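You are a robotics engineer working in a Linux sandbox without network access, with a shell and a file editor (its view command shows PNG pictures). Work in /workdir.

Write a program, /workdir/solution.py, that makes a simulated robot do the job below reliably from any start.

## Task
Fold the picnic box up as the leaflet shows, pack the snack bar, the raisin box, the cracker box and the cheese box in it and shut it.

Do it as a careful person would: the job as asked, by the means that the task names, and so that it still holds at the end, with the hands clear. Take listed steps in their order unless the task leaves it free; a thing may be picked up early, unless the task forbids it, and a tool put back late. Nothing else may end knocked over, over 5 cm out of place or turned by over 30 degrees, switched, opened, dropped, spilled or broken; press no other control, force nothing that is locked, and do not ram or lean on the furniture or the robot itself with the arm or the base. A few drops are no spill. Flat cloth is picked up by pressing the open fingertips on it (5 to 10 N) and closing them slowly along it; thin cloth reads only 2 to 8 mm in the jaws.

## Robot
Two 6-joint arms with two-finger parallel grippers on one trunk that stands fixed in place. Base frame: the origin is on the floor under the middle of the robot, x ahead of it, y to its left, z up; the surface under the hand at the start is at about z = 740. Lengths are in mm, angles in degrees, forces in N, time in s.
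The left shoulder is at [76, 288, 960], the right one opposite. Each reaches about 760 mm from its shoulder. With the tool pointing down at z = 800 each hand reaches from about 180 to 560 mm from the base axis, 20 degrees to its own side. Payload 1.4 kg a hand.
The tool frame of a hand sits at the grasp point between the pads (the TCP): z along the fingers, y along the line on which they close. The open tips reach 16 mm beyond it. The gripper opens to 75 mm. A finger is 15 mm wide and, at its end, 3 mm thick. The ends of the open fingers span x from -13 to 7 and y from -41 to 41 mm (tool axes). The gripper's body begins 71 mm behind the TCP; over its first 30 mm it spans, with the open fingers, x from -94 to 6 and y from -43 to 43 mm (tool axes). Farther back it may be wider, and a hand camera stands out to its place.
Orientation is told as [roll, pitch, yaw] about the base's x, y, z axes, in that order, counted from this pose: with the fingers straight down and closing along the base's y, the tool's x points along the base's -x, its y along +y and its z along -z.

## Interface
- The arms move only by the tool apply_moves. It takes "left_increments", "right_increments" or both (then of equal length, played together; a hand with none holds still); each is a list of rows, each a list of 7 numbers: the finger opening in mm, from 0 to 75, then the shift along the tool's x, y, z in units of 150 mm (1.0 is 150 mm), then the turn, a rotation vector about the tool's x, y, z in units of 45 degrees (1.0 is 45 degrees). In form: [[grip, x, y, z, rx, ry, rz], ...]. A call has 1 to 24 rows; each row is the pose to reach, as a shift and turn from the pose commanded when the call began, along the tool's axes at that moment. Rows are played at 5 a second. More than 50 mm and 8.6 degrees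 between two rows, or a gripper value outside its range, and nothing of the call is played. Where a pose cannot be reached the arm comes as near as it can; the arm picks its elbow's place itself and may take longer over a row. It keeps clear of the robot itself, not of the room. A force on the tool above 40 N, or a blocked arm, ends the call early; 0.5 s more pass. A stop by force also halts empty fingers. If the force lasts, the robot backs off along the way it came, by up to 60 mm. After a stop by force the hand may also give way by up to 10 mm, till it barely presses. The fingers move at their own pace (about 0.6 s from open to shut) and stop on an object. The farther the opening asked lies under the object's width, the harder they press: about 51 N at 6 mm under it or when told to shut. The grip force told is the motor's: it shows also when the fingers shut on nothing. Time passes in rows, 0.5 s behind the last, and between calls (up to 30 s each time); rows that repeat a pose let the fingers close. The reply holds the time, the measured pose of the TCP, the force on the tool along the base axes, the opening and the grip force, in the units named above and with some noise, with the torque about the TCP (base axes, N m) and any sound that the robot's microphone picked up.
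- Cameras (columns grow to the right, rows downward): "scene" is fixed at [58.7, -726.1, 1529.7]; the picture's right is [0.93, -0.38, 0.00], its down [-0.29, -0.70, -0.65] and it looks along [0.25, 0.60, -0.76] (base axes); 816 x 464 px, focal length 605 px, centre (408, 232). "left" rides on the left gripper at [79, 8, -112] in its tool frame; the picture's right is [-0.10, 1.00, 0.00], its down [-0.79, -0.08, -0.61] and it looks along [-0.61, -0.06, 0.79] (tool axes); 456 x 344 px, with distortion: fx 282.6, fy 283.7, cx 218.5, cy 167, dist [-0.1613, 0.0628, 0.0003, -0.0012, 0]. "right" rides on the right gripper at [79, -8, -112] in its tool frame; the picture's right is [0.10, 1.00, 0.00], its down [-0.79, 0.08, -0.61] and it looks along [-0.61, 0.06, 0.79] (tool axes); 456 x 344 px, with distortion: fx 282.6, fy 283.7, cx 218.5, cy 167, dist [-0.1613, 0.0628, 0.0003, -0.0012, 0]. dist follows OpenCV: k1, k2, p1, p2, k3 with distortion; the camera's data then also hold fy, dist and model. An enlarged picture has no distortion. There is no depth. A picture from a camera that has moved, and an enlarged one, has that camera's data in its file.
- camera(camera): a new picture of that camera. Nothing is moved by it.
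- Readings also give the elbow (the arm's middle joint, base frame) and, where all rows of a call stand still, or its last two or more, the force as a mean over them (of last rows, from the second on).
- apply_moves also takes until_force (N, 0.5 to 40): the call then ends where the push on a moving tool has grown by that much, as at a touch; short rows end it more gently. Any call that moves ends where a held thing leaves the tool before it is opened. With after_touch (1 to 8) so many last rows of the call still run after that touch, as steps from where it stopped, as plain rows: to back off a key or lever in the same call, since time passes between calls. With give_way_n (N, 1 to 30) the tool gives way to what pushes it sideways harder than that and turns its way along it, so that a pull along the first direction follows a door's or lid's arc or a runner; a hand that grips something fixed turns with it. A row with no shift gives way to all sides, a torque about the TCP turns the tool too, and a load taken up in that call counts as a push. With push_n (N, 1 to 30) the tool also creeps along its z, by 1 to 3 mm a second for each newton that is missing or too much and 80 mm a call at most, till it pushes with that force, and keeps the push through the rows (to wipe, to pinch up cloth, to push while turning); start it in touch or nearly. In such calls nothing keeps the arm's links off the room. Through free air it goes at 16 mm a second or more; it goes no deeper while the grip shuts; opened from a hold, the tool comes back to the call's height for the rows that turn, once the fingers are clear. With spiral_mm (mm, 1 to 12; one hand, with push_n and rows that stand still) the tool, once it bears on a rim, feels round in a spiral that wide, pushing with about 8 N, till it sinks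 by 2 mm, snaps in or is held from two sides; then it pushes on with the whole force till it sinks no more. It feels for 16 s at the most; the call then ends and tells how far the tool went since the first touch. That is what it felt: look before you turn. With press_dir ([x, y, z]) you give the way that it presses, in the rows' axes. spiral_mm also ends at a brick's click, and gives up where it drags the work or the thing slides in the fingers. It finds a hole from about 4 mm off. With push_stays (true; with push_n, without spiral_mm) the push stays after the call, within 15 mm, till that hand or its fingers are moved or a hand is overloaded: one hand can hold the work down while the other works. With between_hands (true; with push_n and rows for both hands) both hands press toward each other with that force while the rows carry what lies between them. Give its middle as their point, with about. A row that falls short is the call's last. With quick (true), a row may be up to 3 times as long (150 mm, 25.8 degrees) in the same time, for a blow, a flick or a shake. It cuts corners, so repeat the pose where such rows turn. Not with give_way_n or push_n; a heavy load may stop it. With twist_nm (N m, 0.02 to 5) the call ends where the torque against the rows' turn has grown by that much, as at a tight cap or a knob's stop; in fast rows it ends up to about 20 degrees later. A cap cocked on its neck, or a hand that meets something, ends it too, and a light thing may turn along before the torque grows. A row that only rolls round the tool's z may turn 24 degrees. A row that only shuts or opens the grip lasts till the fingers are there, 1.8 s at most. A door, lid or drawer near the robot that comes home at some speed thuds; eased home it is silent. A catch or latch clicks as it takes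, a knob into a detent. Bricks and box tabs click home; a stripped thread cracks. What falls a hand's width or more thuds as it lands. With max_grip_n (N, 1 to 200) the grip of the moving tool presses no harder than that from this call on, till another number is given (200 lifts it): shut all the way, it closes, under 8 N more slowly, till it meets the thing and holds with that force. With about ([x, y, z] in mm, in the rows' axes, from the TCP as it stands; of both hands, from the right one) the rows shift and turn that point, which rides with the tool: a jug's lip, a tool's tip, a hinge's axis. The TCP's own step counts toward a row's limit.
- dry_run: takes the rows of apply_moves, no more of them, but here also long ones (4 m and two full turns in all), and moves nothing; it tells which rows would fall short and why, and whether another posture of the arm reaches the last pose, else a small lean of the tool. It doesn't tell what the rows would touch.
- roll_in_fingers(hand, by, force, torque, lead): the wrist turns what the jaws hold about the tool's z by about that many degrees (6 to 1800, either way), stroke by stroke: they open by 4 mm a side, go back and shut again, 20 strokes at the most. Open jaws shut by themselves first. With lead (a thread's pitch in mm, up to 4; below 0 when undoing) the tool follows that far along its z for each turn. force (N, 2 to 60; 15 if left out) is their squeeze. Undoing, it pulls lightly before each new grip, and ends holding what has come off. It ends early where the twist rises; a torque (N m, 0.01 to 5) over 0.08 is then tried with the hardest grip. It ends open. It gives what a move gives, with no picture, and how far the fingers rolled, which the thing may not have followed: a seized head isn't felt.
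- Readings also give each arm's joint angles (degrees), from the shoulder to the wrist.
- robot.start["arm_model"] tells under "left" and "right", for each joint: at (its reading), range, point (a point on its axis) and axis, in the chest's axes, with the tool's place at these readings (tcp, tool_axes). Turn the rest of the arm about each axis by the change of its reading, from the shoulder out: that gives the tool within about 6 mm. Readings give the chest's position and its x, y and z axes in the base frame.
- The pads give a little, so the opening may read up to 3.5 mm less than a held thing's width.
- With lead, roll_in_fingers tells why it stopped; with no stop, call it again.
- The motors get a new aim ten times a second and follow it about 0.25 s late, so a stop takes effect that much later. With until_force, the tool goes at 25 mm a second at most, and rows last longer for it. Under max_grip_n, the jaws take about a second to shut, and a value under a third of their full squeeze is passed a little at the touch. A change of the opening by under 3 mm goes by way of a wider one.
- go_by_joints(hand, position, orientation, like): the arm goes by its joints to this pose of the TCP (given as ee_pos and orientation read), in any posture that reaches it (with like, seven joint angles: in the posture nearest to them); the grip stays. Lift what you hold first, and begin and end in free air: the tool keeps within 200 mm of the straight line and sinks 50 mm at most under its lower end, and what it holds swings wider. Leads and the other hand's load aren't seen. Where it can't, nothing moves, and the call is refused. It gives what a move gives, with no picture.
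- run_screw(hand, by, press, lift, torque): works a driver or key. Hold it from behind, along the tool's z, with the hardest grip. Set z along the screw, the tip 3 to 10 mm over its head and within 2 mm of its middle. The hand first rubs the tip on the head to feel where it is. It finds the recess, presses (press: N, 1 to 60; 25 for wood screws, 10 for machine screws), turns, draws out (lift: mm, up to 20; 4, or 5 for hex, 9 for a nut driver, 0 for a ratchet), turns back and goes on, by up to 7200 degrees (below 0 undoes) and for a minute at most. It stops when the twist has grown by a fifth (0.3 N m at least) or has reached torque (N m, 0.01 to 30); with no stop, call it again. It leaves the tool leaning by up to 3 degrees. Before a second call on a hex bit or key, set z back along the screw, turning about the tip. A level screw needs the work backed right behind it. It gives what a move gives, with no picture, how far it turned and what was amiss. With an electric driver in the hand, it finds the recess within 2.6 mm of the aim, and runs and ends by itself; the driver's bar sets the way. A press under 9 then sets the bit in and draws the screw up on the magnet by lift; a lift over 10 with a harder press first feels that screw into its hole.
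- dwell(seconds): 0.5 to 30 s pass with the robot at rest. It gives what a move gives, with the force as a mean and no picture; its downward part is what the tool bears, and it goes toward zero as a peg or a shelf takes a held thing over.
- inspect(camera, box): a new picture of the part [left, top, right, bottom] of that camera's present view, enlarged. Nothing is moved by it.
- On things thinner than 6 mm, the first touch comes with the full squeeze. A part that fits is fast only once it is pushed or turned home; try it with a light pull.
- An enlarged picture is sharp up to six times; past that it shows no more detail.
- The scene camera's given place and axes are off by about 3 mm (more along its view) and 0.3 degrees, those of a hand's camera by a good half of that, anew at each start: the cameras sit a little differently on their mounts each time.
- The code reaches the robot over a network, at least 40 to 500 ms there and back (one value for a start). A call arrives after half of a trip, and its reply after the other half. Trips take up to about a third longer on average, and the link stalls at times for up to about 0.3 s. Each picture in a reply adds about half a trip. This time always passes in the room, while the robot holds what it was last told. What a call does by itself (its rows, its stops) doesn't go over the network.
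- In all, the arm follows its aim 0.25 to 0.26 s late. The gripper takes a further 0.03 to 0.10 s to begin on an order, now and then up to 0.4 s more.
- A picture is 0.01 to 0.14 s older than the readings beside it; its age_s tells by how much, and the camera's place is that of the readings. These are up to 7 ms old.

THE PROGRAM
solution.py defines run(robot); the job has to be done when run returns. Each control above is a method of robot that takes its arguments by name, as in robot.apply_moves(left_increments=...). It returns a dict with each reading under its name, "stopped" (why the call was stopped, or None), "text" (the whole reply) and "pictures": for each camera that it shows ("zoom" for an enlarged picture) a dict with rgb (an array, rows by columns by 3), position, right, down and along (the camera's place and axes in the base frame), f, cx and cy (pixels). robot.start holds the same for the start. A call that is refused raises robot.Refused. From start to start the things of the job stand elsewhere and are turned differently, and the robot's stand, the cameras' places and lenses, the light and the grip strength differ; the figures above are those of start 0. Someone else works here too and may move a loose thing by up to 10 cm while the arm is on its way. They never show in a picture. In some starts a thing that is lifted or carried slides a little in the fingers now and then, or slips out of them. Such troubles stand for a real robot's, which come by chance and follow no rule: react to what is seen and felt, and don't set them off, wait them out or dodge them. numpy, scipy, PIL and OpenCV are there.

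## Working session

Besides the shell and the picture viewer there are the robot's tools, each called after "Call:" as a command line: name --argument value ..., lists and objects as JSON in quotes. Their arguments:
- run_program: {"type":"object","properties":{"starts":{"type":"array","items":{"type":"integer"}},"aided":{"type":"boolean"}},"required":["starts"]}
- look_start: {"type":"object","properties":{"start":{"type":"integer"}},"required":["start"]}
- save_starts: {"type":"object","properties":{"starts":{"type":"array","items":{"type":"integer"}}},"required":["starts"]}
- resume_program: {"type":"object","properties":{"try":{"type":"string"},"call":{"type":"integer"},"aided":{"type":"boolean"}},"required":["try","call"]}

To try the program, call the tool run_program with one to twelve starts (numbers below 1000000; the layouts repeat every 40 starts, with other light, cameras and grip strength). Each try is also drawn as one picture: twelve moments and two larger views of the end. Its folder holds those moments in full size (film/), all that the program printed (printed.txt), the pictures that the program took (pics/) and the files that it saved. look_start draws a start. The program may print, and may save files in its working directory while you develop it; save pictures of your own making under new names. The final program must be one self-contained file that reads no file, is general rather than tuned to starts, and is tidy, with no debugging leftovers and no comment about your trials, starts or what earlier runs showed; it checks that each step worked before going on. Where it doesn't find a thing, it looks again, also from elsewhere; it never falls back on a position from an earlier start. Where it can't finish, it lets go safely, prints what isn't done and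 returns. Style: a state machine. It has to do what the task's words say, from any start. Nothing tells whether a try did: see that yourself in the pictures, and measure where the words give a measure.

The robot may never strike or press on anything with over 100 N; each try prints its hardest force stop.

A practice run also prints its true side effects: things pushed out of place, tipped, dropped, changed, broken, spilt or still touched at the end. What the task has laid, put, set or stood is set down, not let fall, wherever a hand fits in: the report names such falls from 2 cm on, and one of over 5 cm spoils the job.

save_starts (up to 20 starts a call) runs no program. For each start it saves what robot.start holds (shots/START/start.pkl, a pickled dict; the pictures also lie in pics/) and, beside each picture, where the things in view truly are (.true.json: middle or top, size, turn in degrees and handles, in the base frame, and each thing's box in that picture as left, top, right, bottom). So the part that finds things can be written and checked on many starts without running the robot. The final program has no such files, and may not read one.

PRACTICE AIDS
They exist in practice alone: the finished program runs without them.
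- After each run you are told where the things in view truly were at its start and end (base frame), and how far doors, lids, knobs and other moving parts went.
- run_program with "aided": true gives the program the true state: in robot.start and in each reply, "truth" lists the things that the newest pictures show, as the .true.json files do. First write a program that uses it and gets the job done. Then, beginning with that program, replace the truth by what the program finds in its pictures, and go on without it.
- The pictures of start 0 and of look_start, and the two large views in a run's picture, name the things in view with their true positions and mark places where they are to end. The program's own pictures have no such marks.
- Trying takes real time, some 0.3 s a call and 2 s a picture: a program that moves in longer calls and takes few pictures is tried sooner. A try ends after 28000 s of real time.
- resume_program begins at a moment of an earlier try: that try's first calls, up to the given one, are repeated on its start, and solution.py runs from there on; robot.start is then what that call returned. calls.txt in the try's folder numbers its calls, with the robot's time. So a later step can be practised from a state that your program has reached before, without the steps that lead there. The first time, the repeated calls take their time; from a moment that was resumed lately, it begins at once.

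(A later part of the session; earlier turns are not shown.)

```bash
cd /workdir && cat src/rig.py src/base.py src/model.py
```

```text
class Rig:
    """Moves the two hands and takes pictures, in true poses, and knows what is in the way."""

    MARGINS = vec(18, 14, 45, 60, 14, 10)

    def __init__(self, robot):
        self.robot, self.reading = robot, robot.start
        self.hands = [Hand(robot.start, name) for name in HANDS]
        self.scene_error = np.zeros(6)
        self.box, self.snacks = None, {}
        self.worker, self.clicks = self.hands[0], 0

    def note(self, *words, **more): pass

    def other(self, hand):
        return self.hands[hand is self.hands[0]]

    def play(self, rows, **options):
        """Play rows of (joint angles, opening) for each hand. Card that slips from between the fingers is no reason to stop."""
        for _ in range(40):
            count = max(len(r) for r in rows.values())
            size = int(np.ceil(count / np.ceil(count / 24)))
            rows = {hand: r + r[-1:] * (count - len(r)) for hand, r in rows.items()}
            increments = {hand.name + "_increments": hand.increments(r[:size]) for hand, r in rows.items()}
            try:
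                self.reading = self.robot.apply_moves(**increments, **options)
            except self.robot.Refused as refusal:
                self.reading = {**self.reading, "heard": None, "stopped": "refused (%s)" % refusal}
            self.clicks += str(self.reading.get("heard")).count("click")
            stopped = self.reading["stopped"] or ""
            if stopped or any("out of reach" in key for key in self.reading):
                still = {hand: (hand.q, hand.goal) for hand in self.hands if stopped and hand not in rows}
                for hand in [*rows, *still]:
                    self.take_reading(hand)
                row = re.search(r"row (\d+).*left the tool", stopped)
                require(row and not any(len(hand.load) for hand in rows), "a move was cut short, " + (stopped or "out of reach"))
                for hand, (q, goal) in still.items():
                    self.play({hand: self.joint_rows(hand, [(hand.q, hand.grip), (q, hand.grip)])})
                    hand.goal = goal
                row = min(int(row[1]), size) - 1
                rows = {hand: self.joint_rows(hand, [(hand.q, r[row][1]), r[row]]) + r[row + 1:] for hand, r in rows.items()}
            elif size == count:
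                return
            else:
                rows = {hand: r[size:] for hand, r in rows.items()}
        raise Trouble("a move does not come to its end")

    def take_reading(self, hand):
        hand.q = hand.arm.solve(*read_pose(self.reading, hand.name), hand.q)[0]
        hand.aim, hand.goal = hand.arm.chain(hand.q)[:2], None

    def joint_rows(self, hand, stops, step=44, turn=8.2):
        """Rows that lead by straight lines of the joints through these (joint angles, opening)."""
        rows = []
        for (q0, g0), (q1, g1) in zip(stops, stops[1:]):
            poses = [hand.arm.chain(q0 + (q1 - q0) * k)[:2] for k in np.linspace(0, 1, 5)]
            need = max(max(np.linalg.norm(b[0] - a[0]) / step, np.degrees(np.linalg.norm(logm(a[1].T @ b[1]))) / turn)
                       for a, b in zip(poses, poses[1:]))
            n = max(1, int(np.ceil(4 * need)))
            rows += [(q0 + (q1 - q0) * k / n, g0 + (g1 - g0) * k / n) for k in range(1, n + 1)]
        return rows

    def move(self, paths, step=20.0, turn=6.0, **options):
        """Lead each hand by straight lines through its poses, all in step."""
        stops = {hand: [(hand.q, hand.grip)] for hand in paths}
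        legs = [list(zip([hand.pose()] + path, path)) for hand, path in paths.items()]
        for pairs in zip(*legs):
            need = max(max(np.linalg.norm(b.p - a.p) / step, np.degrees(np.linalg.norm(logm(a.R.T @ b.R))) / turn,
                           np.linalg.norm((b.push - a.push) * vec(1, 1, 0.4)) / 2.5) for a, b in pairs)
            n = max(1, int(np.ceil(need - 0.01)))
            for hand, (a, b) in zip(paths, pairs):
                for k in np.arange(1, n + 1) / n:
                    q = hand.command(a.p + (b.p - a.p) * k, a.R @ expm(logm(a.R.T @ b.R) * k), stops[hand][-1][0])[2]
                    stops[hand].append((q + hand.strain(q, a.push + (b.push - a.push) * k), a.grip + (b.grip - a.grip) * k))
        self.play({hand: self.joint_rows(hand, s) for hand, s in stops.items()}, **options)
        for hand, path in paths.items():
            hand.goal = path[-1]

    def felt_pose(self, hand):
        """The true pose of the hand by its last reading."""
        return Pose(*hand.true_pose(*read_pose(self.reading, hand.name), hand.q), self.opening(hand))

    def felt_tip(self, hand):
        return tip_of(self.felt_pose(hand))

    def opening(self, hand):
        return self.reading[hand.name + "_opening"]

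    def holds(self, hand):
        """Whether something keeps the fingers from closing as far as they are told to."""
        return self.opening(hand) > hand.grip + 0.7

    def force(self, hand):
        return np.array(self.reading[hand.name + "_wrist_force"])

    def lag(self, hand):
        """How far the hand is from where it is told to be."""
        return read_pose(self.reading, hand.name)[0] - hand.aim[0]

    def true_up(self, hand):
        """In free air: make up for what the hand has fallen short of its command."""
        if np.linalg.norm(self.lag(hand)) > 3.5:
            goal = hand.q, hand.grip
            self.take_reading(hand)
            self.play({hand: self.joint_rows(hand, [(hand.q, hand.grip), goal])})

    def set_grip(self, hand, grip, **options):
        self.play({hand: [(hand.q, grip)] * 2}, **options)

    def wait(self, seconds):
        self.reading = self.robot.dwell(seconds=seconds)

    def room(self, hand, q, grip, others=None):
        """The arm's distances from table, box, stand, other arm and snacks, and how far its elbow is from straight."""
        balls = hand.balls(q, grip)
        out = np.r_[np.full(5, 500.0), q[2] - hand.arm.lo[2]]
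        out[0] = (balls[:, 2] - balls[:, 3]).min() - TABLE
        out[2] = stand_gap(balls[4:])
        out[3] = gap(balls, self.other(hand).balls() if others is None else others)
        if self.box is not None:
            out[1] = card_gaps(balls[6:], self.box).min()
        if self.snacks:
            out[4] = gap(balls, np.vstack([snack.balls() for snack in self.snacks.values()]))
        return out

    def reach(self, hand, pose, miss=1.5):
        """Joint angles for a pose, or None if the arm can't take it."""
        q, off = hand.command(pose.p, pose.R, hand.arm.q0)[2:]
        return q if off <= miss else None

    def plan(self, hand, pose):
        """Rows that take the hand through free air to a pose, or None."""
        here, start = hand.pose(), (hand.q, hand.grip)
        goal = (hand.command(pose.p, pose.R, hand.arm.q0)[2], pose.grip)
        others = self.other(hand).balls()
        least = np.minimum(self.MARGINS, np.minimum(self.room(hand, *start, others), self.room(hand, *goal, others)) - 2)

        def aside(a, shift):
            return hand.command(a.p + shift, a.R, hand.arm.q0)[2], a.grip

        def free(a, b):
            n = int(np.abs(b[0] - a[0]).max() / 2.5) + 2
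            shares = sorted(np.arange(1, n + 1) / n, key=lambda k: abs(k - 0.5))
            return all((self.room(hand, a[0] + (b[0] - a[0]) * k, a[1] + (b[1] - a[1]) * k, others) >= least).all() for k in shares)

        shifts = [vec(x, hand.side * y, z) for x, y, z in ((0, 0, 45), (0, 45, 45), (0, 0, 100), (-50, 60, 80), (0, 130, 90), (-60, 0, 170), (0, 200, 160))]
        leave = [start] + [s for s in (aside(here, d) for d in shifts + [-70 * here.R[:, 2]]) if free(start, s)]
        enter = [goal] + [s for s in (aside(pose, d) for d in shifts + [-70 * pose.R[:, 2]]) if free(s, goal)]
        home = (hand.command(*self.rest_pose(hand)[:2], hand.arm.q0)[2], pose.grip)
        ways = [[start, a] + via + [b, goal] for a in leave for b in enter for via in ([], [home])]
        for way in sorted(ways, key=lambda w: sum(np.abs(b[0] - a[0]).max() for a, b in zip(w, w[1:]))):
            if all(free(a, b) for a, b in zip(way[1:-2], way[2:-1])):
                return self.joint_rows(hand, way[:1] + [b for a, b in zip(way, way[1:]) if b is not a])
        return None

    def rest_pose(self, hand, grip=None):
        return Pose(vec(310, hand.side * 460, 900), axes(-EZ, vec(-1, hand.side * 0.3, 0)), hand.grip if grip is None else grip)

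    def travel(self, goals, **options):
        """Take hands through free air to their poses: together if they keep clear of each other, else in turn."""
        plans = {hand: self.plan(hand, pose) for hand, pose in goals.items()}
        if len(plans) == 2:
            (a, rows_a), (b, rows_b) = plans.items()
            if not (rows_a and rows_b) or any(
                    gap(a.balls(*rows_a[min(i, len(rows_a) - 1)]), b.balls(*rows_b[min(i, len(rows_b) - 1)])) < self.MARGINS[3]
                    for i in range(max(len(rows_a), len(rows_b)))):
                for hand in sorted(goals, key=lambda h: -gap(h.balls(self.reach(h, goals[h], 50)), self.other(h).balls())):
                    self.travel({hand: goals[hand]}, **options)
                return
        require(all(plans.values()), "there is no free way for the %s hand" % next(iter(plans)).name)
        self.play(plans, **options)

    def look(self, hand, true=True):
        """A picture of a hand's camera, or of the scene camera for None."""
        name = hand.name if hand else "scene"
        picture = self.robot.camera(camera=name)["pictures"][name]
        if hand is None:
            view = View(picture)
            if true:
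                view.R, view.p = view.R @ expm(np.radians(self.scene_error[3:])).T, view.p + self.scene_error[:3]
            return view
        view = View(picture, hand.cast)
        if true:
            view.R, view.p = hand.camera(hand.reading_of(view))
        return view
import re
from collections import Counter, namedtuple
from contextlib import suppress

import cv2
import numpy as np
from scipy.spatial.transform import Rotation as Rot

DOWN = np.diag([-1.0, 1.0, -1.0])
HANDS = ("left", "right")
EX, EY, EZ = np.eye(3)
Pose = namedtuple("Pose", "p R grip push", defaults=[np.zeros(3)])


class Trouble(Exception):
    """A step did not work out."""


def require(condition, trouble):
    if not condition:
        raise Trouble(trouble)


def vec(*a):
    return np.array(a, float)


def cos(deg):
    return np.cos(np.radians(deg))


def sin(deg):
    return np.sin(np.radians(deg))


def unit(v):
    return np.asarray(v, float) / np.linalg.norm(v)


def rot(axis, deg):
    return cv2.Rodrigues(unit(axis) * np.radians(deg))[0]


def expm(w):
    return cv2.Rodrigues(np.asarray(w, float))[0]


def logm(R):
    return cv2.Rodrigues(R)[0].ravel()


def axes(z, x):
    """Tool axes with the fingers along z and the camera's side as near to x as can be."""
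    z = unit(z)
    x = unit(x - z * (z @ np.asarray(x, float)))
    return np.column_stack([x, np.cross(z, x), z])


class Arm:
    """Kinematics of one arm, in the base frame."""

    def __init__(self, start, hand):
        m = start["arm_model"][hand]
        C, c = np.array(start["chest axes"]).T, np.array(start["chest position"])
        use = [0, 1, 3, 4, 5, 6]
        self.q0 = np.array(m["at"])[use]
        self.lo, self.hi = (np.array(m["range"])[use] + (2, -2)).T
        self.point = np.array(m["point"])[use] @ C.T + c
        self.axis = np.array([unit(a) for a in np.array(m["axis"])[use] @ C.T])
        self.tcp = C @ m["tcp"] + c
        self.tool = Rot.from_matrix(C @ np.array(m["tool_axes"]).T).as_matrix()

    def chain(self, q):
        R, t, points, dirs = np.eye(3), np.zeros(3), [], []
        for p, a, d in zip(self.point, self.axis, np.radians(q - self.q0)):
            points.append(R @ p + t)
            dirs.append(R @ a)
            R = R @ expm(a * d)
            t = points[-1] - R @ p
        return R @ self.tcp + t, R @ self.tool, np.array(points), np.array(dirs)

    def solve(self, p, R, q=None):
        """Joint angles for a pose, and by how much they miss it (mm and degrees); at a joint's end the turn gives way."""
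        q = self.q0.copy() if q is None else q.copy()
        for _ in range(40):
            p1, R1, points, dirs = self.chain(q)
            e = np.r_[p - p1, 40 * cv2.Rodrigues(R @ R1.T)[0].ravel()]
            J = np.vstack([np.cross(dirs, p1 - points).T, 40 * dirs.T])
            d = np.linalg.solve(J.T @ J + 10 * np.eye(6), J.T @ e)
            J[:, ((q <= self.lo) & (d < 0)) | ((q >= self.hi) & (d > 0))] = 0
            d = np.degrees(np.linalg.solve(J.T @ J + 10 * np.eye(6), J.T @ e))
            if np.abs(d).max() < 0.01:
                break
            q = np.clip(q + d * min(1, 20 / np.abs(d).max()), self.lo, self.hi)
        return q, np.linalg.norm(e[:3]) + np.degrees(np.linalg.norm(e[3:]) / 40)


TABLE = 740.0
BOARD = 3.0
FLAT = 25.0
EAR_IN = 83.0
WORKPLACE = (411.0, 0.0, 0.0)


def blank():
    """The panels of the flat blank: name -> (parent, hinge point, outward direction, outline).

    The box frame has u from the front wall to the lid and v to the left, from the middle of the floor."""
    def both_ways(half):
        return half + [(u, -v) for u, v in half[::-1]]

    ear = [(70, 105), (127.2, 105), (124.6, 142), (111.4, 167.2), (70, 167.2)]
    wing = [(132, 96.5), (253.3, 96.5), (234, 151), (187, 151), (164, 138), (145, 123), (134.6, 108)]
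    panels = {
        "floor": (None, (0, 0), (1, 0), both_ways([(-66.5, 108.2), (66.5, 108.2)])),
        "front": ("floor", (-66.5, 0), (-1, 0), both_ways([(-129, 105), (-66.5, 105)])),
        "back": ("floor", (66.5, 0), (1, 0), both_ways([(66.5, 105), (129.5, 105)])),
        "lid": ("back", (129.5, 0), (1, 0), both_ways([(129.5, 96.5), (259, 96.5)])),
        "tuck": ("lid", (259, 0), (1, 0), both_ways([(259, 92.5), (297, 92.5), (307, 88), (314, 80), (316.4, 72)])),
    }
    for side, s in (("left", 1), ("right", -1)):
        for name, parent, v0, outline in (
            ("front ear", "front", 105, [(-u, v) for u, v in ear]),
            ("back ear", "back", 105, ear),
            ("wing", "lid", 96.5, wing),
            ("outer", "floor", 108.2, [(-68, 108.2), (68, 108.2), (68, 171.3), (-68, 171.3)]),
            ("top", side + " outer", 171.3, [(-63.5, 171.3), (63.5, 171.3), (63.5, 178.2), (-63.5, 178.2)]),
            ("inner", side + " top", 178.2, [(-63.4, 178.2), (63.4, 178.2), (60.7, 239), (-60.7, 239)]),
        ):
            panels[side + " " + name] = (parent, (0, s * v0), (0, s), [(u, s * v) for u, v in outline])
    out = {}
    for name, (parent, hinge, way, outline) in panels.items():
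        outline = np.array(outline, float)
        if cv2.contourArea(outline.astype(np.float32), oriented=True) < 0:
            outline = outline[::-1]
        out[name] = (parent, vec(*hinge, BOARD / 2), vec(*way, 0), outline)
    return out


PANELS = blank()
NAMES = list(PANELS)


def within(outline, uv, margin=0.0):
    """Which of these points lie in a convex outline, grown by the margin."""
    side = np.roll(outline, -1, 0) - outline
    normal = np.c_[side[:, 1], -side[:, 0]] / np.linalg.norm(side, axis=1)[:, None]
    return (uv @ normal.T - (outline * normal).sum(1) <= margin).all(1)


def outline_points():
    """Points along the panels' edges: panel number, place, outward normal, and whether the edge is a crease."""
    rows = []
    for i, name in enumerate(NAMES):
        outline = PANELS[name][3]
        for a, b in zip(outline, np.roll(outline, -1, 0)):
            n = max(1, round(np.linalg.norm(b - a) / 6))
            along = unit(b - a)
            rows += [(i, *(a + (b - a) * (k + 0.5) / n), along[1], -along[0]) for k in range(n)]
    rows = np.array(rows)
    u, v = np.abs(rows[:, 1:3]).T
    notch = (rows[:, 1] < -128) & (v < 13)
    tabs = (v > 238) & (u > 19) & (u < 51)
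    rows = list(rows[~notch & ~tabs])
    rows += [(NAMES.index("front"), -129 + 10 * np.cos(a), 10 * np.sin(a), -np.cos(a), -np.sin(a)) for a in (-1, -0.5, 0, 0.5, 1)]
    rows = np.array(rows)
    crease = np.any([within(p[3], rows[:, 1:3] + 0.5 * rows[:, 3:5]) for p in PANELS.values()], 0)
    return rows[:, 0].astype(int), rows[:, 1:3], rows[:, 3:5], crease


EDGE_PANEL, EDGE_AT, EDGE_NORMAL, EDGE_CREASE = outline_points()


class Box:
    """Where the box stands and how far each crease is folded, in degrees."""

    def __init__(self, x, y, yaw, folds=None):
        self.x, self.y, self.yaw = x, y, yaw
        self.folds = {**dict.fromkeys(NAMES, 0.0), **(folds or {})}

    def toward(self, goal, share):
        """The box moved by this share of the way to a pose (x, y, yaw)."""
        return Box(*(vec(self.x, self.y, self.yaw) * (1 - share) + vec(*goal) * share), self.folds)

    def is_at(self, goal, near):
        return np.hypot(self.x - goal[0], self.y - goal[1]) < near and abs(self.yaw - goal[2]) < near / 3.5

    def contains(self, snack):
        return (np.abs(self.local(vec(snack.x, snack.y, TABLE))[:2]) < (66, 105)).all()

    def way(self, u, v, z):
        return rot(EZ, self.yaw) @ vec(u, v, z)

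    def at(self, u, v, z):
        return vec(self.x, self.y, TABLE) + self.way(u, v, z)

    def local(self, p):
        return (p - vec(self.x, self.y, TABLE)) @ rot(EZ, self.yaw)

    def folded(self, folds):
        return Box(self.x, self.y, self.yaw, {**self.folds, **folds})

    def on(self, name, u, v, z=BOARD / 2):
        """Where this point of the flat blank now is on its panel, and the panel's axes."""
        R, t = (part[NAMES.index(name)] for part in self.frames())
        return R @ vec(u, v, z) + t, R

    def frames(self):
        """For each panel the turn and shift that take its flat points to the base frame."""
        out = {None: (rot(EZ, self.yaw), vec(self.x, self.y, TABLE))}
        for name, (parent, hinge, way, _) in PANELS.items():
            R, t = out[parent]
            fold = expm(vec(way[1], -way[0], 0) * np.radians(self.folds[name]))
            out[name] = (R @ fold, t + R @ (hinge - fold @ hinge))
        return np.array([out[n][0] for n in NAMES]), np.array([out[n][1] for n in NAMES])
```

```bash
cd /workdir && cat src/dev.py mk.py tmp/tr.py tmp/ed.py; cat src/view.py
```

```text
# ---------------- development harness
import pickle, base64, zlib, time, sys
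TN = {'front wall': 'front', 'back wall': 'back', 'lid': 'lid', 'tuck flap': 'tuck', 'lid flap': 'tuck'}
for s_ in HANDS:
    TN.update({s_ + ' outer wall': s_ + ' outer', s_ + ' wall top': s_ + ' top', s_ + ' inner wall': s_ + ' inner', s_ + ' front ear': s_ + ' front ear', s_ + ' back ear': s_ + ' back ear', s_ + ' lid wing': s_ + ' wing'})
def short(n): return ''.join(w[0] for w in n.split()).upper() if ' ' in n else n[:2]
OUT = []
def print(*a):
    OUT.append(' '.join(map(str, a))); open('notes.txt', 'a').write(OUT[-1] + '\n')
class Counted:
    def __init__(s, robot, n): s.robot, s.n, s.start, s.Refused, s.log, s.truth = robot, n, robot.start, robot.Refused, [], robot.start.get('truth', []); s.known = {}
    def __getattr__(s, name):
        def call(**kw):
            r = getattr(s.robot, name)(**kw); s.n += 1; s.truth = r.get('truth', s.truth); s.known.update({t['name']: t for t in s.truth})
            s.log.append((s.n, name, {k: v for k, v in r.items() if k not in ('pictures', 'arm_model')}, [h.q.copy() for h in s.job.hands]))
            odd = [str(v)[:90] for k, v in r.items() if v and (k == 'stopped' or 'out of reach' in k or 'sound' in k or 'heard' in k)]
            if odd: print('   !', s.n, *odd)
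            return r
        return call
def overlay(v, B, k=1):
    im = cv2.resize(v.rgb[:, :, ::-1], None, fx=k, fy=k, interpolation=cv2.INTER_CUBIC).copy(); Rs, ts = B.frames()
    for i, n in enumerate(NAMES):
        o = PANELS[n][3]; P = np.vstack([np.linspace(a, b, 8) for a, b in zip(o, np.roll(o, -1, 0))]); px, ok = v.project(np.c_[P, np.full(len(P), 1.5)] @ Rs[i].T + ts[i])
        q = np.round(((px + .5) * k - .5) * 16).astype(np.int32)
        for j in range(len(q) - 1):
            if ok[j] and ok[j + 1]: cv2.line(im, tuple(map(int, q[j])), tuple(map(int, q[j + 1])), (0, 0, 255), 1, cv2.LINE_AA, 4)
    return im
class Dev(Job):
    def note(self, *words, views=(), box=None, found=None):
        R = self.robot; T = {t['name']: t for t in R.truth}; out = [R.n, *[round(float(w), 1) if isinstance(w, (float, np.floating)) else w.round(1).tolist() if isinstance(w, np.ndarray) else w for w in words]]
        if found is not None:
            for n, s in found.items():
                t = R.known.get(n); out.append(n[:4] + (' NONE' if s is None else ' %d %d' % (s.x, s.y) + ('L' if s.size[2] != SNACKS[n][2] else '') + (' (%.0f %.0f %.0f%s)' % (s.x - t['centre'][0], s.y - t['centre'][1], (s.yaw - t['yaw'] + 90) % 180 - 90, ' tilt' * (t['tilt'] > 3)) if t else '')))
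            if found: pickle.dump(([(v.rgb, v.R, v.p, v.f, v.centre, v.dist) for v in views], vars(self.box), vars(self.box), list(R.known.values())), open('s%03d.pkl' % R.n, 'wb'))
        elif box is not None:
            out = out[:3] + ['est', round(box.x, 1), round(box.y, 1), round(box.yaw, 1), {short(k): round(float(a)) for k, a in box.folds.items() if k in words[2]}, 'mis', round(float(misfit(views, box)), 3)]
            for i, v in enumerate(views): cv2.imwrite('z%03d%s.png' % (R.n, 'abcd'[i]), overlay(v, box))
            pickle.dump(([(v.rgb, v.R, v.p, v.f, v.centre, v.dist) for v in views], vars(self.box), vars(box), R.truth), open('m%03d.pkl' % R.n, 'wb'))
        elif self.box is not None:
            h = self.worker; p, Rm = h.true_pose(*read_pose(self.reading, h.name), h.q); g = h.pose()
            out += ['tip', self.box.local(p + Rm @ vec(-1.5, 0, 16)).round().astype(int).tolist(), 'd', ((p + 16 * Rm[:, 2] - g.p - 16 * g.R[:, 2]) @ rot(EZ, self.box.yaw)).round().astype(int).tolist(), 'a', int(np.degrees(np.linalg.norm(logm(Rm.T @ g.R)))), 'F', [int(x) for x in self.reading[h.name + '_wrist_force']], 'H', int(self.reading[self.other(h).name + '_wrist_force'][2])]
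        if 'picnic box' in T:
            b = T['picnic box']; out += ['|', int(b['centre'][0]), int(b['centre'][1]), int(b['yaw'] + 90), *(['tilt', b['tilt']] if b['tilt'] else [])]
            out += [' '.join('%s%d' % (short(TN.get(n[11:], n)), round(t['now'])) for n, t in T.items() if 'now' in t and abs(t['now']) > 1.9)]
        print(*out)
    def tab(self, hand, *w):
        T = {t['name'][11:]: t.get('now') for t in self.robot.truth}; o, t, i = (T.get(hand.name + n, 0) for n in (' outer wall', ' wall top', ' inner wall'))
        p = vec(108.2, 1.5) + 63.1 * vec(cos(o), sin(o)) + 6.9 * vec(cos(o + t), sin(o + t)) + 63.8 * vec(cos(o + t + i), sin(o + t + i))
        print(self.robot.n, 'tab', *w, o, t, i, p.round(1), 'open', self.reading[hand.name + '_opening'], self.reading[hand.name + '_finger_force'], [int(x) for x in self.reading[hand.name + '_wrist_force']])
    def zoom(self, w=110, at=(0, 0, 40)):
        px = View(self.scene_picture).project(self.box.at(*at)[None])[0][0]
        r = self.robot.inspect(camera='scene', box=[int(max(0, px[0] - w)), int(max(0, px[1] - w * .57)), int(min(816, px[0] + w)), int(min(464, px[1] + w * .57))])
        cv2.imwrite('z%03ds.png' % self.robot.n, r['pictures']['zoom']['rgb'][:, :, ::-1])
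    def tipshot(self, hand):
        r = self.robot.inspect(camera=hand.name, box=[150, 75, 302, 189])
        cv2.imwrite('z%03dt.png' % self.robot.n, r['pictures']['zoom']['rgb'][:, :, ::-1])
def pack(o):
    if isinstance(o, dict): return {k: pack(v) for k, v in o.items()}
    if isinstance(o, list): return [pack(v) for v in o]
    if isinstance(o, Pose): return ('POSE', tuple(o))
    if type(o).__name__ in ('Hand', 'Arm', 'Box', 'Snack'): return ('OBJ', type(o).__name__, pack(vars(o)))
    return o
def unpack(o):
    if isinstance(o, dict): return {k: unpack(v) for k, v in o.items()}
    if isinstance(o, list): return [unpack(v) for v in o]
    if isinstance(o, tuple) and len(o) == 2 and isinstance(o[0], str) and o[0] == 'POSE': return Pose(*o[1])
    if isinstance(o, tuple) and len(o) == 3 and isinstance(o[0], str) and o[0] == 'OBJ':
        x = object.__new__(globals()[o[1]]); vars(x).update(unpack(o[2])); return x
    return o
def snap(job, state):
    d = {k: v for k, v in vars(job).items() if k not in ('robot', 'carried')}; d['worker'] = job.hands.index(job.worker); d['reading'] = {k: v for k, v in job.reading.items() if k not in ('pictures', 'truth', 'text')}
    d['rim'] = job.rim and (job.hands.index(job.rim.hand), *job.rim[1:])
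    open('snap_%s_%d.txt' % (state, job.robot.n), 'w').write(base64.b64encode(zlib.compress(pickle.dumps((job.robot.n, state, pack(d))))).decode())
    print('==', state, job.robot.n, 't', job.reading.get('time_s'))
def watched(state):
    def f(self, *a):
        snap(self, state)
        return 'done' if state == LAST else getattr(Job, state)(self, *a)
    return f
for s_ in [*STATES, 'recover']: setattr(Dev, s_, watched(s_))
def run(robot):
    if SNAP:
        n, state, d = pickle.loads(zlib.decompress(base64.b64decode(SNAP))); job = object.__new__(Dev); vars(job).update(unpack(d))
        job.robot = Counted(robot, n); job.worker = job.hands[job.worker]; state = FIRST or state
        job.rim = d.get('rim') and Rim(job.hands[d['rim'][0]], *d['rim'][1:]); job.box = job.box.folded({})
        for x in job.snacks.values(): vars(x).setdefault('parked', True); vars(x).setdefault('packed', False)
    else:
        job = Dev(Counted(robot, 0)); state = 'survey'; job.scene_picture = dict(robot.start['pictures']['scene'], rgb=np.zeros((464, 816, 3), np.uint8))
    job.robot.job = job
    try:
        if state == 'exp': state = job.exp()
        job.run(state)
    finally:
        job.note('end')
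        sys.stdout.write('\n'.join([x for x in OUT[:-TAIL] if x.startswith('Trying')] + OUT[-TAIL:]) + '\n')
        pickle.dump(job.robot.log, open('log.pkl', 'wb'))
"""mk.py [LAST] [snapfile [FIRST]]: build a development solution.py;  mk.py final: the clean one"""
import sys,os,re
a=sys.argv[1:]+['']*3
src=''.join(open(f'/workdir/src/{n}.py').read() for n in('base','model','geo','view','hand','snack','rig','skills','job'))
if a[0]=='final':
    src=src.replace("    def note(self, *words, **more): pass\n\n","")
    src=re.sub(r'(?m)^ *self\.(note|tab)\(.*\n','',src)
else:
    src+=f"\nTAIL={os.environ.get('TAIL',40 if a[1] else 1)}\nLAST={a[0]!r}\nFIRST={a[2]!r}\nSNAP={open(a[1]).read() if a[1] else ''!r}\n"+open('/workdir/src/dev.py').read()
    if a[2].startswith('exp'): src+='\n'+open('/workdir/src/exp.py').read()
compile(src,'solution','exec')
open('/workdir/solution.py','w').write(src)
"""tr.py rundir c0 c1: truth folds per call"""
import sys,pickle,numpy as np
L=pickle.load(open(sys.argv[1]+'/log.pkl','rb'))
for n,name,r,qs in L:
    if int(sys.argv[2])<=n<=int(sys.argv[3]) and 'truth' in r and 'left_ee_pos' in r:
        T={t['name']:t for t in r['truth']};b=T.get('picnic box')
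        print(n,name[:5],b and (b['centre'][:2],b['yaw']+90),{k[11:]:t['now'] for k,t in T.items() if 'now' in t and (len(sys.argv)<5 or any(w in k for w in sys.argv[4:]))},'L',np.round(r['left_ee_pos']),r['left_wrist_force'],'R',np.round(r['right_ee_pos']),r['right_wrist_force'])
def sub(f,a,b):
    f='/workdir/src/'+f+'.py';s=open(f).read(); assert s.count(a)==1,(f,a,s.count(a)); open(f,'w').write(s.replace(a,b))


def chroma(rgb):
    r, g, b = cv2.GaussianBlur(rgb.astype(np.float32), (0, 0), 0.7).transpose(2, 0, 1)
    return np.log((r + 6) / (b + 6)), np.log((g + 6) / (r + 6)), (r + g + b) / 3, (r + g) / 2 - b


def colour_cast(rgb):
    """How far a camera's picture of the table, its bluest large surface, is off the table's plain colour."""
    warm, green, light, _ = chroma(rgb)
    blue = np.where(light > 35, green - warm, -9)
    table = np.abs(blue - np.percentile(blue, 94) + 0.05) < 0.1
    return np.median(warm[table]) + 0.25, np.median(green[table]) - 0.15


class View:
    """One picture with its camera; R takes the base frame to the camera's axes."""

    def __init__(self, picture, cast=None):
        self.rgb = picture["rgb"]
        self.R = Rot.from_matrix([picture["right"], picture["down"], picture["along"]]).as_matrix()
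        self.p = np.array(picture["position"], float)
        self.f = vec(picture["f"], picture.get("fy", picture["f"]))
        self.centre = vec(picture["cx"], picture["cy"]) - 0.5
        self.dist = np.array(picture.get("dist", np.zeros(5)), float)
        self.size = vec(*self.rgb.shape[1::-1])
        cast = cast or colour_cast(self.rgb)
        warm, green, self.light, self.yellow = chroma(self.rgb)
        self.warm, self.green = warm - cast[0], green - cast[1]
        self.card = ((self.warm > 0.65) & (self.green > -0.45) & (self.green < -0.08)).astype(np.float32)
        self.table = ((self.green - self.warm > 0.2) & (self.warm > -0.6) & (self.green < 0.32)).astype(np.float32)
        plain = np.median(self.light[self.table > 0]) if self.table.any() else 90
        self.bare = np.maximum(self.table, (self.warm < 0.45) & (self.light > plain))

    def project(self, points, R=None, p=None):
        """Pixels of these points, and which of them lie in the picture."""
        c = (points - (self.p if p is None else p)) @ (self.R if R is None else R).T
        xy = c[:, :2] / np.maximum(c[:, 2:], 1.0)
        r2 = (xy * xy).sum(1, keepdims=True)
        k1, k2, p1, p2, _ = self.dist
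        near = np.minimum(r2, 2.0)
        swirl = 2 * xy[:, :1] * xy[:, 1:] * vec(p1, p2) + (near + 2 * xy * xy) * vec(p2, p1)
        px = (xy * (1 + k1 * near + k2 * near * near) + swirl) * self.f + self.centre
        return px, (c[:, 2] > 20) & (r2[:, 0] < 2) & (px > 2).all(1) & (px < self.size - 3).all(1)

    def rays(self, px):
        K = np.array([[self.f[0], 0, self.centre[0]], [0, self.f[1], self.centre[1]], [0, 0, 1]])
        xy = cv2.undistortPoints(np.asarray(px, float).reshape(-1, 1, 2), K, self.dist).reshape(-1, 2)
        return np.c_[xy, np.ones(len(xy))] @ self.R

    def on_level(self, px, z):
        d = self.rays(px)
        return self.p + d * ((z - self.p[2]) / d[:, 2:])


def sample(image, px):
    px = px.astype(np.float32)
    if px.ndim == 2:
        return image[tuple(np.clip(np.round(px[:, ::-1]).astype(int), 0, np.array(image.shape[:2]) - 1).T)]
    return cv2.remap(image, px[..., 0], px[..., 1], cv2.INTER_LINEAR, borderMode=cv2.BORDER_REPLICATE)


def depth_to_card(origin, points, Rs, ts, skip=None):
    """For the ray to each point, the share of its length at which it first meets a panel."""
    first = np.full(len(points), np.inf)
    for i, name in enumerate(NAMES):
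        o, d = (origin - ts[i]) @ Rs[i], (points - origin) @ Rs[i]
        k = (BOARD / 2 - o[2]) / np.where(np.abs(d[:, 2]) < 1e-6, 1e-6, d[:, 2])
        hit = (k > 0) & within(PANELS[name][3], o[:2] + k[:, None] * d[:, :2], 0.5)
        if skip is not None:
            hit &= skip != i
        first = np.where(hit, np.minimum(first, k), first)
    return first


def find_edges(view, box, reach, R=None, p=None):
    """Look for the box's outline within reach (mm) of where it is expected: panels, flat points, pixels, normals."""
    eye = view.p if p is None else p
    Rs, ts = box.frames()
    Rp, tp = Rs[EDGE_PANEL], ts[EDGE_PANEL]
    above = np.einsum("ij,ij->i", eye - tp, Rp[:, :, 2]) - BOARD / 2
    flat = np.c_[EDGE_AT + EDGE_CREASE[:, None] * EDGE_NORMAL, np.where(above > 0, BOARD, 0.0)]
    points = np.einsum("nij,nj->ni", Rp, flat) + tp
    out = np.einsum("nij,nj->ni", Rp[:, :, :2], EDGE_NORMAL)
    px, seen = view.project(points, R, p)
    far = np.linalg.norm(points - eye, axis=1)
    along = view.project(points + np.cross(Rp[:, :, 2], out), R, p)[0] - px
    normal = np.c_[along[:, 1], -along[:, 0]] / (np.linalg.norm(along, axis=1)[:, None] + 1e-9)
    across = ((view.project(points + out, R, p)[0] - px) * normal).sum(1)
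    normal *= np.sign(across)[:, None]
    scale = view.f[0] / far
    seen &= np.abs(across) > 0.2 * scale
    seen &= depth_to_card(eye, points, Rs, ts, EDGE_PANEL) > 1 - 4 / far
    seen &= np.isinf(depth_to_card(eye, points + 6 * out, Rs, ts))
    i = np.flatnonzero(seen)
    if len(i) == 0:
        return i, flat[i], px[i], normal[i], scale[i]
    span = np.clip(reach * scale[i], 2.5, 60)[:, None]
    steps = np.arange(-int(span.max()) - 2, int(span.max()) + 3, 1.0)
    line = px[i, None] + normal[i, None] * steps[:, None]
    drop = sample(view.yellow, line - 0.7 * normal[i, None]) - sample(view.yellow, line + 0.7 * normal[i, None])
    beyond = line + normal[i, None] * (3 + 2.2 * scale[i, None, None])
    good = (sample(view.card, line - 2.5 * normal[i, None]) > 0.5) & (sample(view.table, beyond) > 0.5)
    score = np.where(good & (np.abs(steps) <= span), drop * np.exp(-0.5 * (steps / span) ** 2), 0)
    k = np.clip(score.argmax(1), 1, len(steps) - 2)
    a, b, c = (drop[np.arange(len(i)), k + j] for j in (-1, 0, 1))
    shift = steps[k] + np.clip(0.5 * (a - c) / np.minimum(a - 2 * b + c, -1e-3), -1, 1)
    found = score.max(1) > 7
    i, shift = i[found], shift[found]
    return EDGE_PANEL[i], flat[i], px[i] + normal[i] * shift[:, None], normal[i], scale[i]


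def edge_errors(view, edges, frames, R=None, p=None):
    """How far the outline lies from the edges found, in units of what is to be expected."""
    panel, flat, px, normal, scale = edges
    points = np.einsum("nij,nj->ni", frames[0][panel], flat) + frames[1][panel]
    return ((view.project(points, R, p)[0] - px) * normal).sum(1) / np.hypot(0.5, 0.5 * scale)


def settle(errors, x, spread, soft=1.5, rounds=3):
    """Robust least squares of errors(x), with x held to zero by its spread; also gives the weight of the result."""
    for _ in range(rounds):
        e = errors(x)
        J = np.column_stack([(errors(x + d) - e) / 1e-3 for d in np.eye(len(x)) * 1e-3])
        w = 1 / (1 + (e / soft) ** 2)
        weight = J.T @ (J * w[:, None]) + np.diag(1 / spread ** 2)
        x = x - np.linalg.solve(weight, J.T @ (w * e) + x / spread ** 2)
    return x, weight


def box_mask(view, box):
    """The pixels that the box covers."""
    mask = np.zeros(view.card.shape, np.uint8)
    for R, t, name in zip(*box.frames(), NAMES):
        corners = PANELS[name][3]
        rim = np.linspace(corners, np.roll(corners, -1, 0), 3, endpoint=False).transpose(1, 0, 2).reshape(-1, 2)
        px = view.project(np.c_[rim, np.full(len(rim), BOARD / 2)] @ R.T + t)[0]
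        cv2.fillPoly(mask, [np.round(np.clip(px, -2000, 3000)).astype(np.int32)], 1)
    return mask


def agreement(view, box):
    """Card minus background inside the box's outline, counted in pixels."""
    inside = box_mask(view, box) > 0
    return view.card[inside].sum() - view.bare[inside].sum()


def search_folds(views, box, folds):
    """The box with these folds as they best fit the pictures, roughly; one that does not show stays as it is."""
    for name in folds:
        angles = box.folds[name] + np.arange(-160, 120, 5.0)
        angles = [*angles[(angles > -36) & (angles < 56)], EAR_IN] if "ear" in name else angles[(angles > -6) & (angles < 104)]
        box = box.folded({name: max(angles, key=lambda a: sum(agreement(v, box.folded({name: a})) for v in views) - 2.5 * abs(a - box.folds[name]))})
    return box


def misfit(views, box):
    """The share of the box's picture that shows table, or that is missing from the card around it."""
    wrong, right = 0, 1
    for view in views:
        mask, blur = box_mask(view, box), np.ones((7, 7), np.uint8)
        around = cv2.dilate(mask, blur, iterations=5) - cv2.dilate(mask, blur, iterations=2)
        wrong += (view.table * cv2.erode(mask, blur)).sum() + (view.card * around).sum()
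        right += (view.card * mask).sum()
    return wrong / right


def search_box(views, box, reach, turn):
    """The pose within this reach and turn of the given one that best fits the pictures, roughly."""
    Rs, ts = Box(0, 0, 0, box.folds).frames()
    inner = np.einsum("nij,nj->ni", Rs[EDGE_PANEL, :, :2], EDGE_AT - 9 * EDGE_NORMAL) + ts[EDGE_PANEL]
    outer = np.einsum("nij,nj->ni", Rs[EDGE_PANEL, :, :2], EDGE_AT + 9 * EDGE_NORMAL) + ts[EDGE_PANEL]
    best, step = box.folded({}), max(reach / 14, 4.0)
    while True:
        shifts = np.arange(-reach, reach + 0.1, step)
        shifts = np.array([(x, y, 0) for x in shifts for y in shifts]) + vec(best.x, best.y, 0)
        clear = [np.isinf(depth_to_card(v.p, outer @ rot(EZ, best.yaw).T + vec(best.x, best.y, 0), *best.frames())) for v in views]
        found = []
        for yaw in best.yaw + np.linspace(-turn, turn, 2 * int(np.ceil(turn * 3 / step)) + 1):
            score = np.zeros(len(shifts))
            for view, free in zip(views, clear):
                for points, sign in ((inner[free][::3], 1), (inner[~free][::12], 1), (outer[free][::3], -1)):
                    px, seen = view.project((points @ rot(EZ, yaw).T + shifts[:, None]).reshape(-1, 3))
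                    score += sign * (seen * sample(view.card - view.table, px)).reshape(len(shifts), -1).sum(1)
            found.append((score.max(), *shifts[score.argmax(), :2], yaw))
        best.x, best.y, best.yaw = max(found)[1:]
        if step <= 4:
            return best
        reach, turn, step = 1.5 * step, step / 2, max(step / 3, 4.0)


def moved_camera(view, x):
    """The camera's axes and place after a shift and a turn (degrees) about a point before it."""
    turn = expm(np.radians(x[3:]))
    pivot = view.p + 150 * view.R[2]
    return view.R @ turn.T, pivot + x[:3] + turn @ (view.p - pivot)


def place_camera(view, box, spread):
    """Where a camera truly is, from the box's outline: its shift and turn, and the weight of that; None if it is not seen."""
    seeming, pivot, frames = search_box([view], box, 56, 8), view.p + 150 * view.R[2], box.frames()
    x = np.r_[box.at(*seeming.local(pivot)) - pivot, 0, 0, box.yaw - seeming.yaw]
    for reach in (24, 16, 10, 6, 3, 2):
        edges = find_edges(view, box, reach, *moved_camera(view, x))
        if len(edges[0]) < 35:
            return None
        x, weight = settle(lambda y: edge_errors(view, edges, frames, *moved_camera(view, y)), x, spread, max(1.5, reach / 2))
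    if np.median(np.abs(edge_errors(view, edges, frames, *moved_camera(view, x)))) > 0.8:
        return None
    return x, weight


def fit_box(views, box, folds=()):
    """Fit the box's pose and these folds to its edges; gives the box and the number of edge points that agree with it."""
    spread = np.r_[15, 15, 5, np.full(len(folds), 12.0), np.tile([0.3, 0.3, 1.0, 0.3, 0.3, 0.3], len(views))]
    n = 3 + len(folds)

    def posed(x):
        new = Box(box.x + x[0], box.y + x[1], box.yaw + x[2], box.folds)
        new.folds.update({name: box.folds[name] + d for name, d in zip(folds, x[3:])})
        return new, [moved_camera(v, y) for v, y in zip(views, x[n:].reshape(-1, 6))]

    def errors(x):
        new, cameras = posed(x)
        frames = new.frames()
        return np.concatenate([edge_errors(v, e, frames, *c) for v, e, c in zip(views, edges, cameras)])

    x = np.zeros(len(spread))
    for reach in (12, 7.2, 3.6, 2):
        new, cameras = posed(x)
        edges = [find_edges(v, new, reach, *c) for v, c in zip(views, cameras)]
        x = settle(errors, x, spread, max(1.5, reach / 2))[0]
    return posed(x)[0], int((np.abs(errors(x)) < 2).sum())
```

```bash
cd /workdir && cat runs/070_start66/notes.txt | cut -c1-220 | head -70; cat runs/070_start66/printed.txt | tail
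```

```text
== survey 0 t 0.0
27 calibrated 13 [0.4, 0.4, 0.8, 1.4, 1.3, 1.2, 1.1, 0.8, 1.0, 0.8, 1.9, 0.5, 1.5] tip [70, 141, 111] d [0, -1, 0] a 0 F [2, 0, 0] H 0 | 326 108 -2 
== clear_table 27 t 28.3
33 scan 1 snac 515 352 (2 0 -0) chee 531 -164 (-3 -4 -19) crac 261 -281 (-5 -2 -12) rais 408 456 (0 -1 -5) | 326 108 -2 
33 park cracker box 15.7 (180, -15, np.float64(0.0)) [385.0, -460.0, -15.0] tip [99, 363, 296] d [-1, 0, -1] a 0 F [-4, 0, -2] H 1 | 326 108 -2 
35 close crac 263 -279 (-3 -0 -0) | 326 108 -2 
38 picked cracker box (180, -15, np.float64(0.0)) 21.4 tip [-50, -387, 48] d [0, 1, 0] a 0 F [1, 0, -1] H 0 | 326 108 -2 
40 placed 21.4 tip [78, -562, 23] d [1, 0, 2] a 0 F [-2, 0, 4] H 0 | 326 108 -2 
== clear_table 42 t 54.6
42 park snack bar 17.7 (180, 20, np.float64(0.0)) [570.0, 460.0, 15.0] tip [77, -563, 77] d [-1, 0, -1] a 0 F [0, 0, -1] H 0 | 326 108 -2 
44 close snac 515 348 (2 -4 -0) | 326 108 -2 
47 picked snack bar (180, 20, np.float64(0.0)) 33.1 tip [185, 250, 29] d [-1, 1, -2] a 0 F [0, 0, -3] H 0 | 326 108 -2 
49 placed 33.1 tip [235, 365, 4] d [0, 1, 1] a 0 F [-10, -3, 2] H 0 | 326 108 -2 
== clear_table 51 t 71.2
51 park cheese box 18.3 (180, 20, np.float64(0.0)) [500.0, -460.0, -15.0] tip [235, 364, 60] d [0, -1, -1] a 0 F [10, 1, 0] H 0 | 326 108 -2 
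53 close chee 535 -166 (1 -6 -4) | 326 108 -2 
56 picked cheese box (180, 20, np.float64(0.0)) 19.5 tip [223, -268, 42] d [1, 1, -1] a 0 F [7, 1, -2] H 0 | 326 108 -2 
58 placed 19.5 tip [199, -561, 17] d [0, 0, 1] a 0 F [0, 0, 1] H 0 | 326 108 -2 
== clear_table 60 t 88.4
63 measure 300 est 326.3 105.6 -2.0 {} mis 0.0 | 326 108 -2 
== back_wall 63 t 92.3
66 slid tip [-12, -190, 3] d [9, 9, 1] a 3 F [3, 8, 19] H 0 | 320 65 -4 
70 measure 315 est 318.0 62.0 -3.7 {} mis 0.0 | 317 64 -3 
73 slid tip [-3, -149, 3] d [7, 7, 1] a 2 F [3, 7, 15] H 1 | 318 61 -4 
77 measure 321 est 316.8 59.1 -4.2 {} mis 0.0 | 316 61 -4 
80 slid tip [-3, -146, 3] d [5, 7, 1] a 2 F [4, 6, 20] H 1 | 317 60 -4 
84 measure 331 est 316.6 58.1 -4.4 {} mis 0.0 | 316 59 -4 
87 slid tip [-2, -146, 3] d [5, 6, 1] a 2 F [2, 4, 19] H 0 | 317 59 -4 
91 measure 326 est 315.9 56.8 -4.2 {} mis 0.0 | 315 58 -4 
94 slid tip [-3, -146, 3] d [4, 4, 0] a 2 F [4, 6, 19] H 0 | 316 58 -4 
98 measure 328 est 314.3 56.0 -3.9 {} mis 0.0 | 314 58 -4 
98 trouble tip [-2, -191, 138] d [1, 2, 1] a 0 F [1, 1, 0] H 0 | 314 58 -4 
Trying to fold up the back wall: the box does not slide.
== recover 98 t 161.5
107 measure 440 est 313.8 55.7 -3.8 {'ba': 0, 'LBE': 0, 'RBE': 0} mis 0.0 | 314 58 -4 
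== back_wall 107 t 175.0
110 slid tip [-6, -143, 3] d [12, 8, 1] a 3 F [7, 2, 21] H 0 | 314 58 -4 
114 measure 318 est 309.3 55.3 -3.7 {} mis 0.0 | 310 57 -3 
117 slid tip [-6, -144, 3] d [9, 6, 1] a 2 F [6, 4, 15] H 2 | 310 56 -4 
121 measure 317 est 308.0 54.0 -3.8 {} mis 0.0 | 308 56 -4 
124 slid tip [-4, -143, 3] d [9, 5, 1] a 2 F [5, 1, 20] H 1 | 308 56 -4 
128 measure 323 est 306.2 53.6 -3.6 {} mis 0.0 | 306 55 -3 
131 slid tip [-5, -143, 3] d [6, 4, 1] a 2 F [7, 2, 16] H 1 | 306 55 -3 
135 measure 323 est 304.1 53.7 -3.4 {} mis 0.0 | 304 55 -3 
138 slid tip [-4, -143, 3] d [6, 5, 1] a 2 F [4, 3, 17] H 0 | 305 55 -3 
142 measure 324 est 303.9 53.1 -3.5 {} mis 0.0 | 304 54 -3 
142 trouble tip [-7, -190, 135] d [0, 0, -3] a 0 F [0, 0, 0] H -1 | 304 54 -3 
Trying to fold up the back wall: the box does not slide.
== recover 142 t 250.4
151 measure 441 est 303.9 52.7 -3.5 {'ba': 0, 'LBE': 0, 'RBE': 0} mis 0.0 | 304 54 -3 
== back_wall 151 t 264.2
154 slid tip [-8, -142, 3] d [12, 5, 1] a 3 F [7, 1, 20] H 2 | 304 54 -4 
158 measure 309 est 301.1 51.7 -3.7 {} mis 0.0 | 301 53 -3 
161 slid tip [-7, -142, 3] d [9, 5, 1] a 2 F [8, 1, 16] H 0 | 302 53 -4 
165 measure 316 est 300.0 51.5 -3.7 {} mis 0.0 | 300 53 -3 
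168 slid tip [-6, -144, 3] d [10, 2, 1] a 2 F [7, 1, 15] H 1 | 302 53 -4 
172 measure 323 est 298.7 51.2 -4.0 {} mis 0.0 | 299 53 -4 
175 slid tip [-5, -142, 3] d [8, 3, 1] a 2 F [6, 2, 21] H 0 | 299 53 -4 
179 measure 325 est 297.6 50.8 -3.9 {} mis 0.0 | 298 53 -4 
182 slid tip [-5, -143, 3] d [7, 2, 1] a 2 F [7, 1, 18] H 1 | 298 52 -4 
186 measure 326 est 296.9 50.5 -4.1 {} mis 0.0 | 297 52 -4 
186 trouble tip [-7, -188, 137] d [1, -1, 0] a 0 F [-1, 0, -2] H 1 | 297 52 -4 
Trying to fold up the back wall: the box does not slide.
== recover 186 t 339.2
195 measure 441 est 297.1 50.2 -3.9 {'ba': 0, 'LBE': 0, 'RBE': 0} mis 0.0 | 297 52 -4 
== back_wall 195 t 353.1
198 slid tip [-7, -143, 3] d [11, 2, 1] a 3 F [8, 0, 18] H 0 | 298 51 -5 
202 measure 317 est 293.7 50.6 -4.5 {} mis 0.0 | 294 52 -4 
205 slid tip [-5, -143, 3] d [8, 2, 1] a 2 F [6, 1, 17] H 0 | 293 52 -4 
209 measure 323 est 291.0 50.6 -4.4 {} mis 0.0 | 291 52 -4 
Trying to fold up the back wall: the box does not slide.
Trying to fold up the back wall: the box does not slide.
Trying to fold up the back wall: the box does not slide.
Trying to fold up the back wall: the box does not slide.
Trying to fold up the back wall: the box does not slide.
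Trying to fold up the back wall: the box does not slide.
323 end tip [75, -504, 142] d [-1, -1, -2] a 0 F [0, 0, 0] H -1 | 276 49 -4 
```

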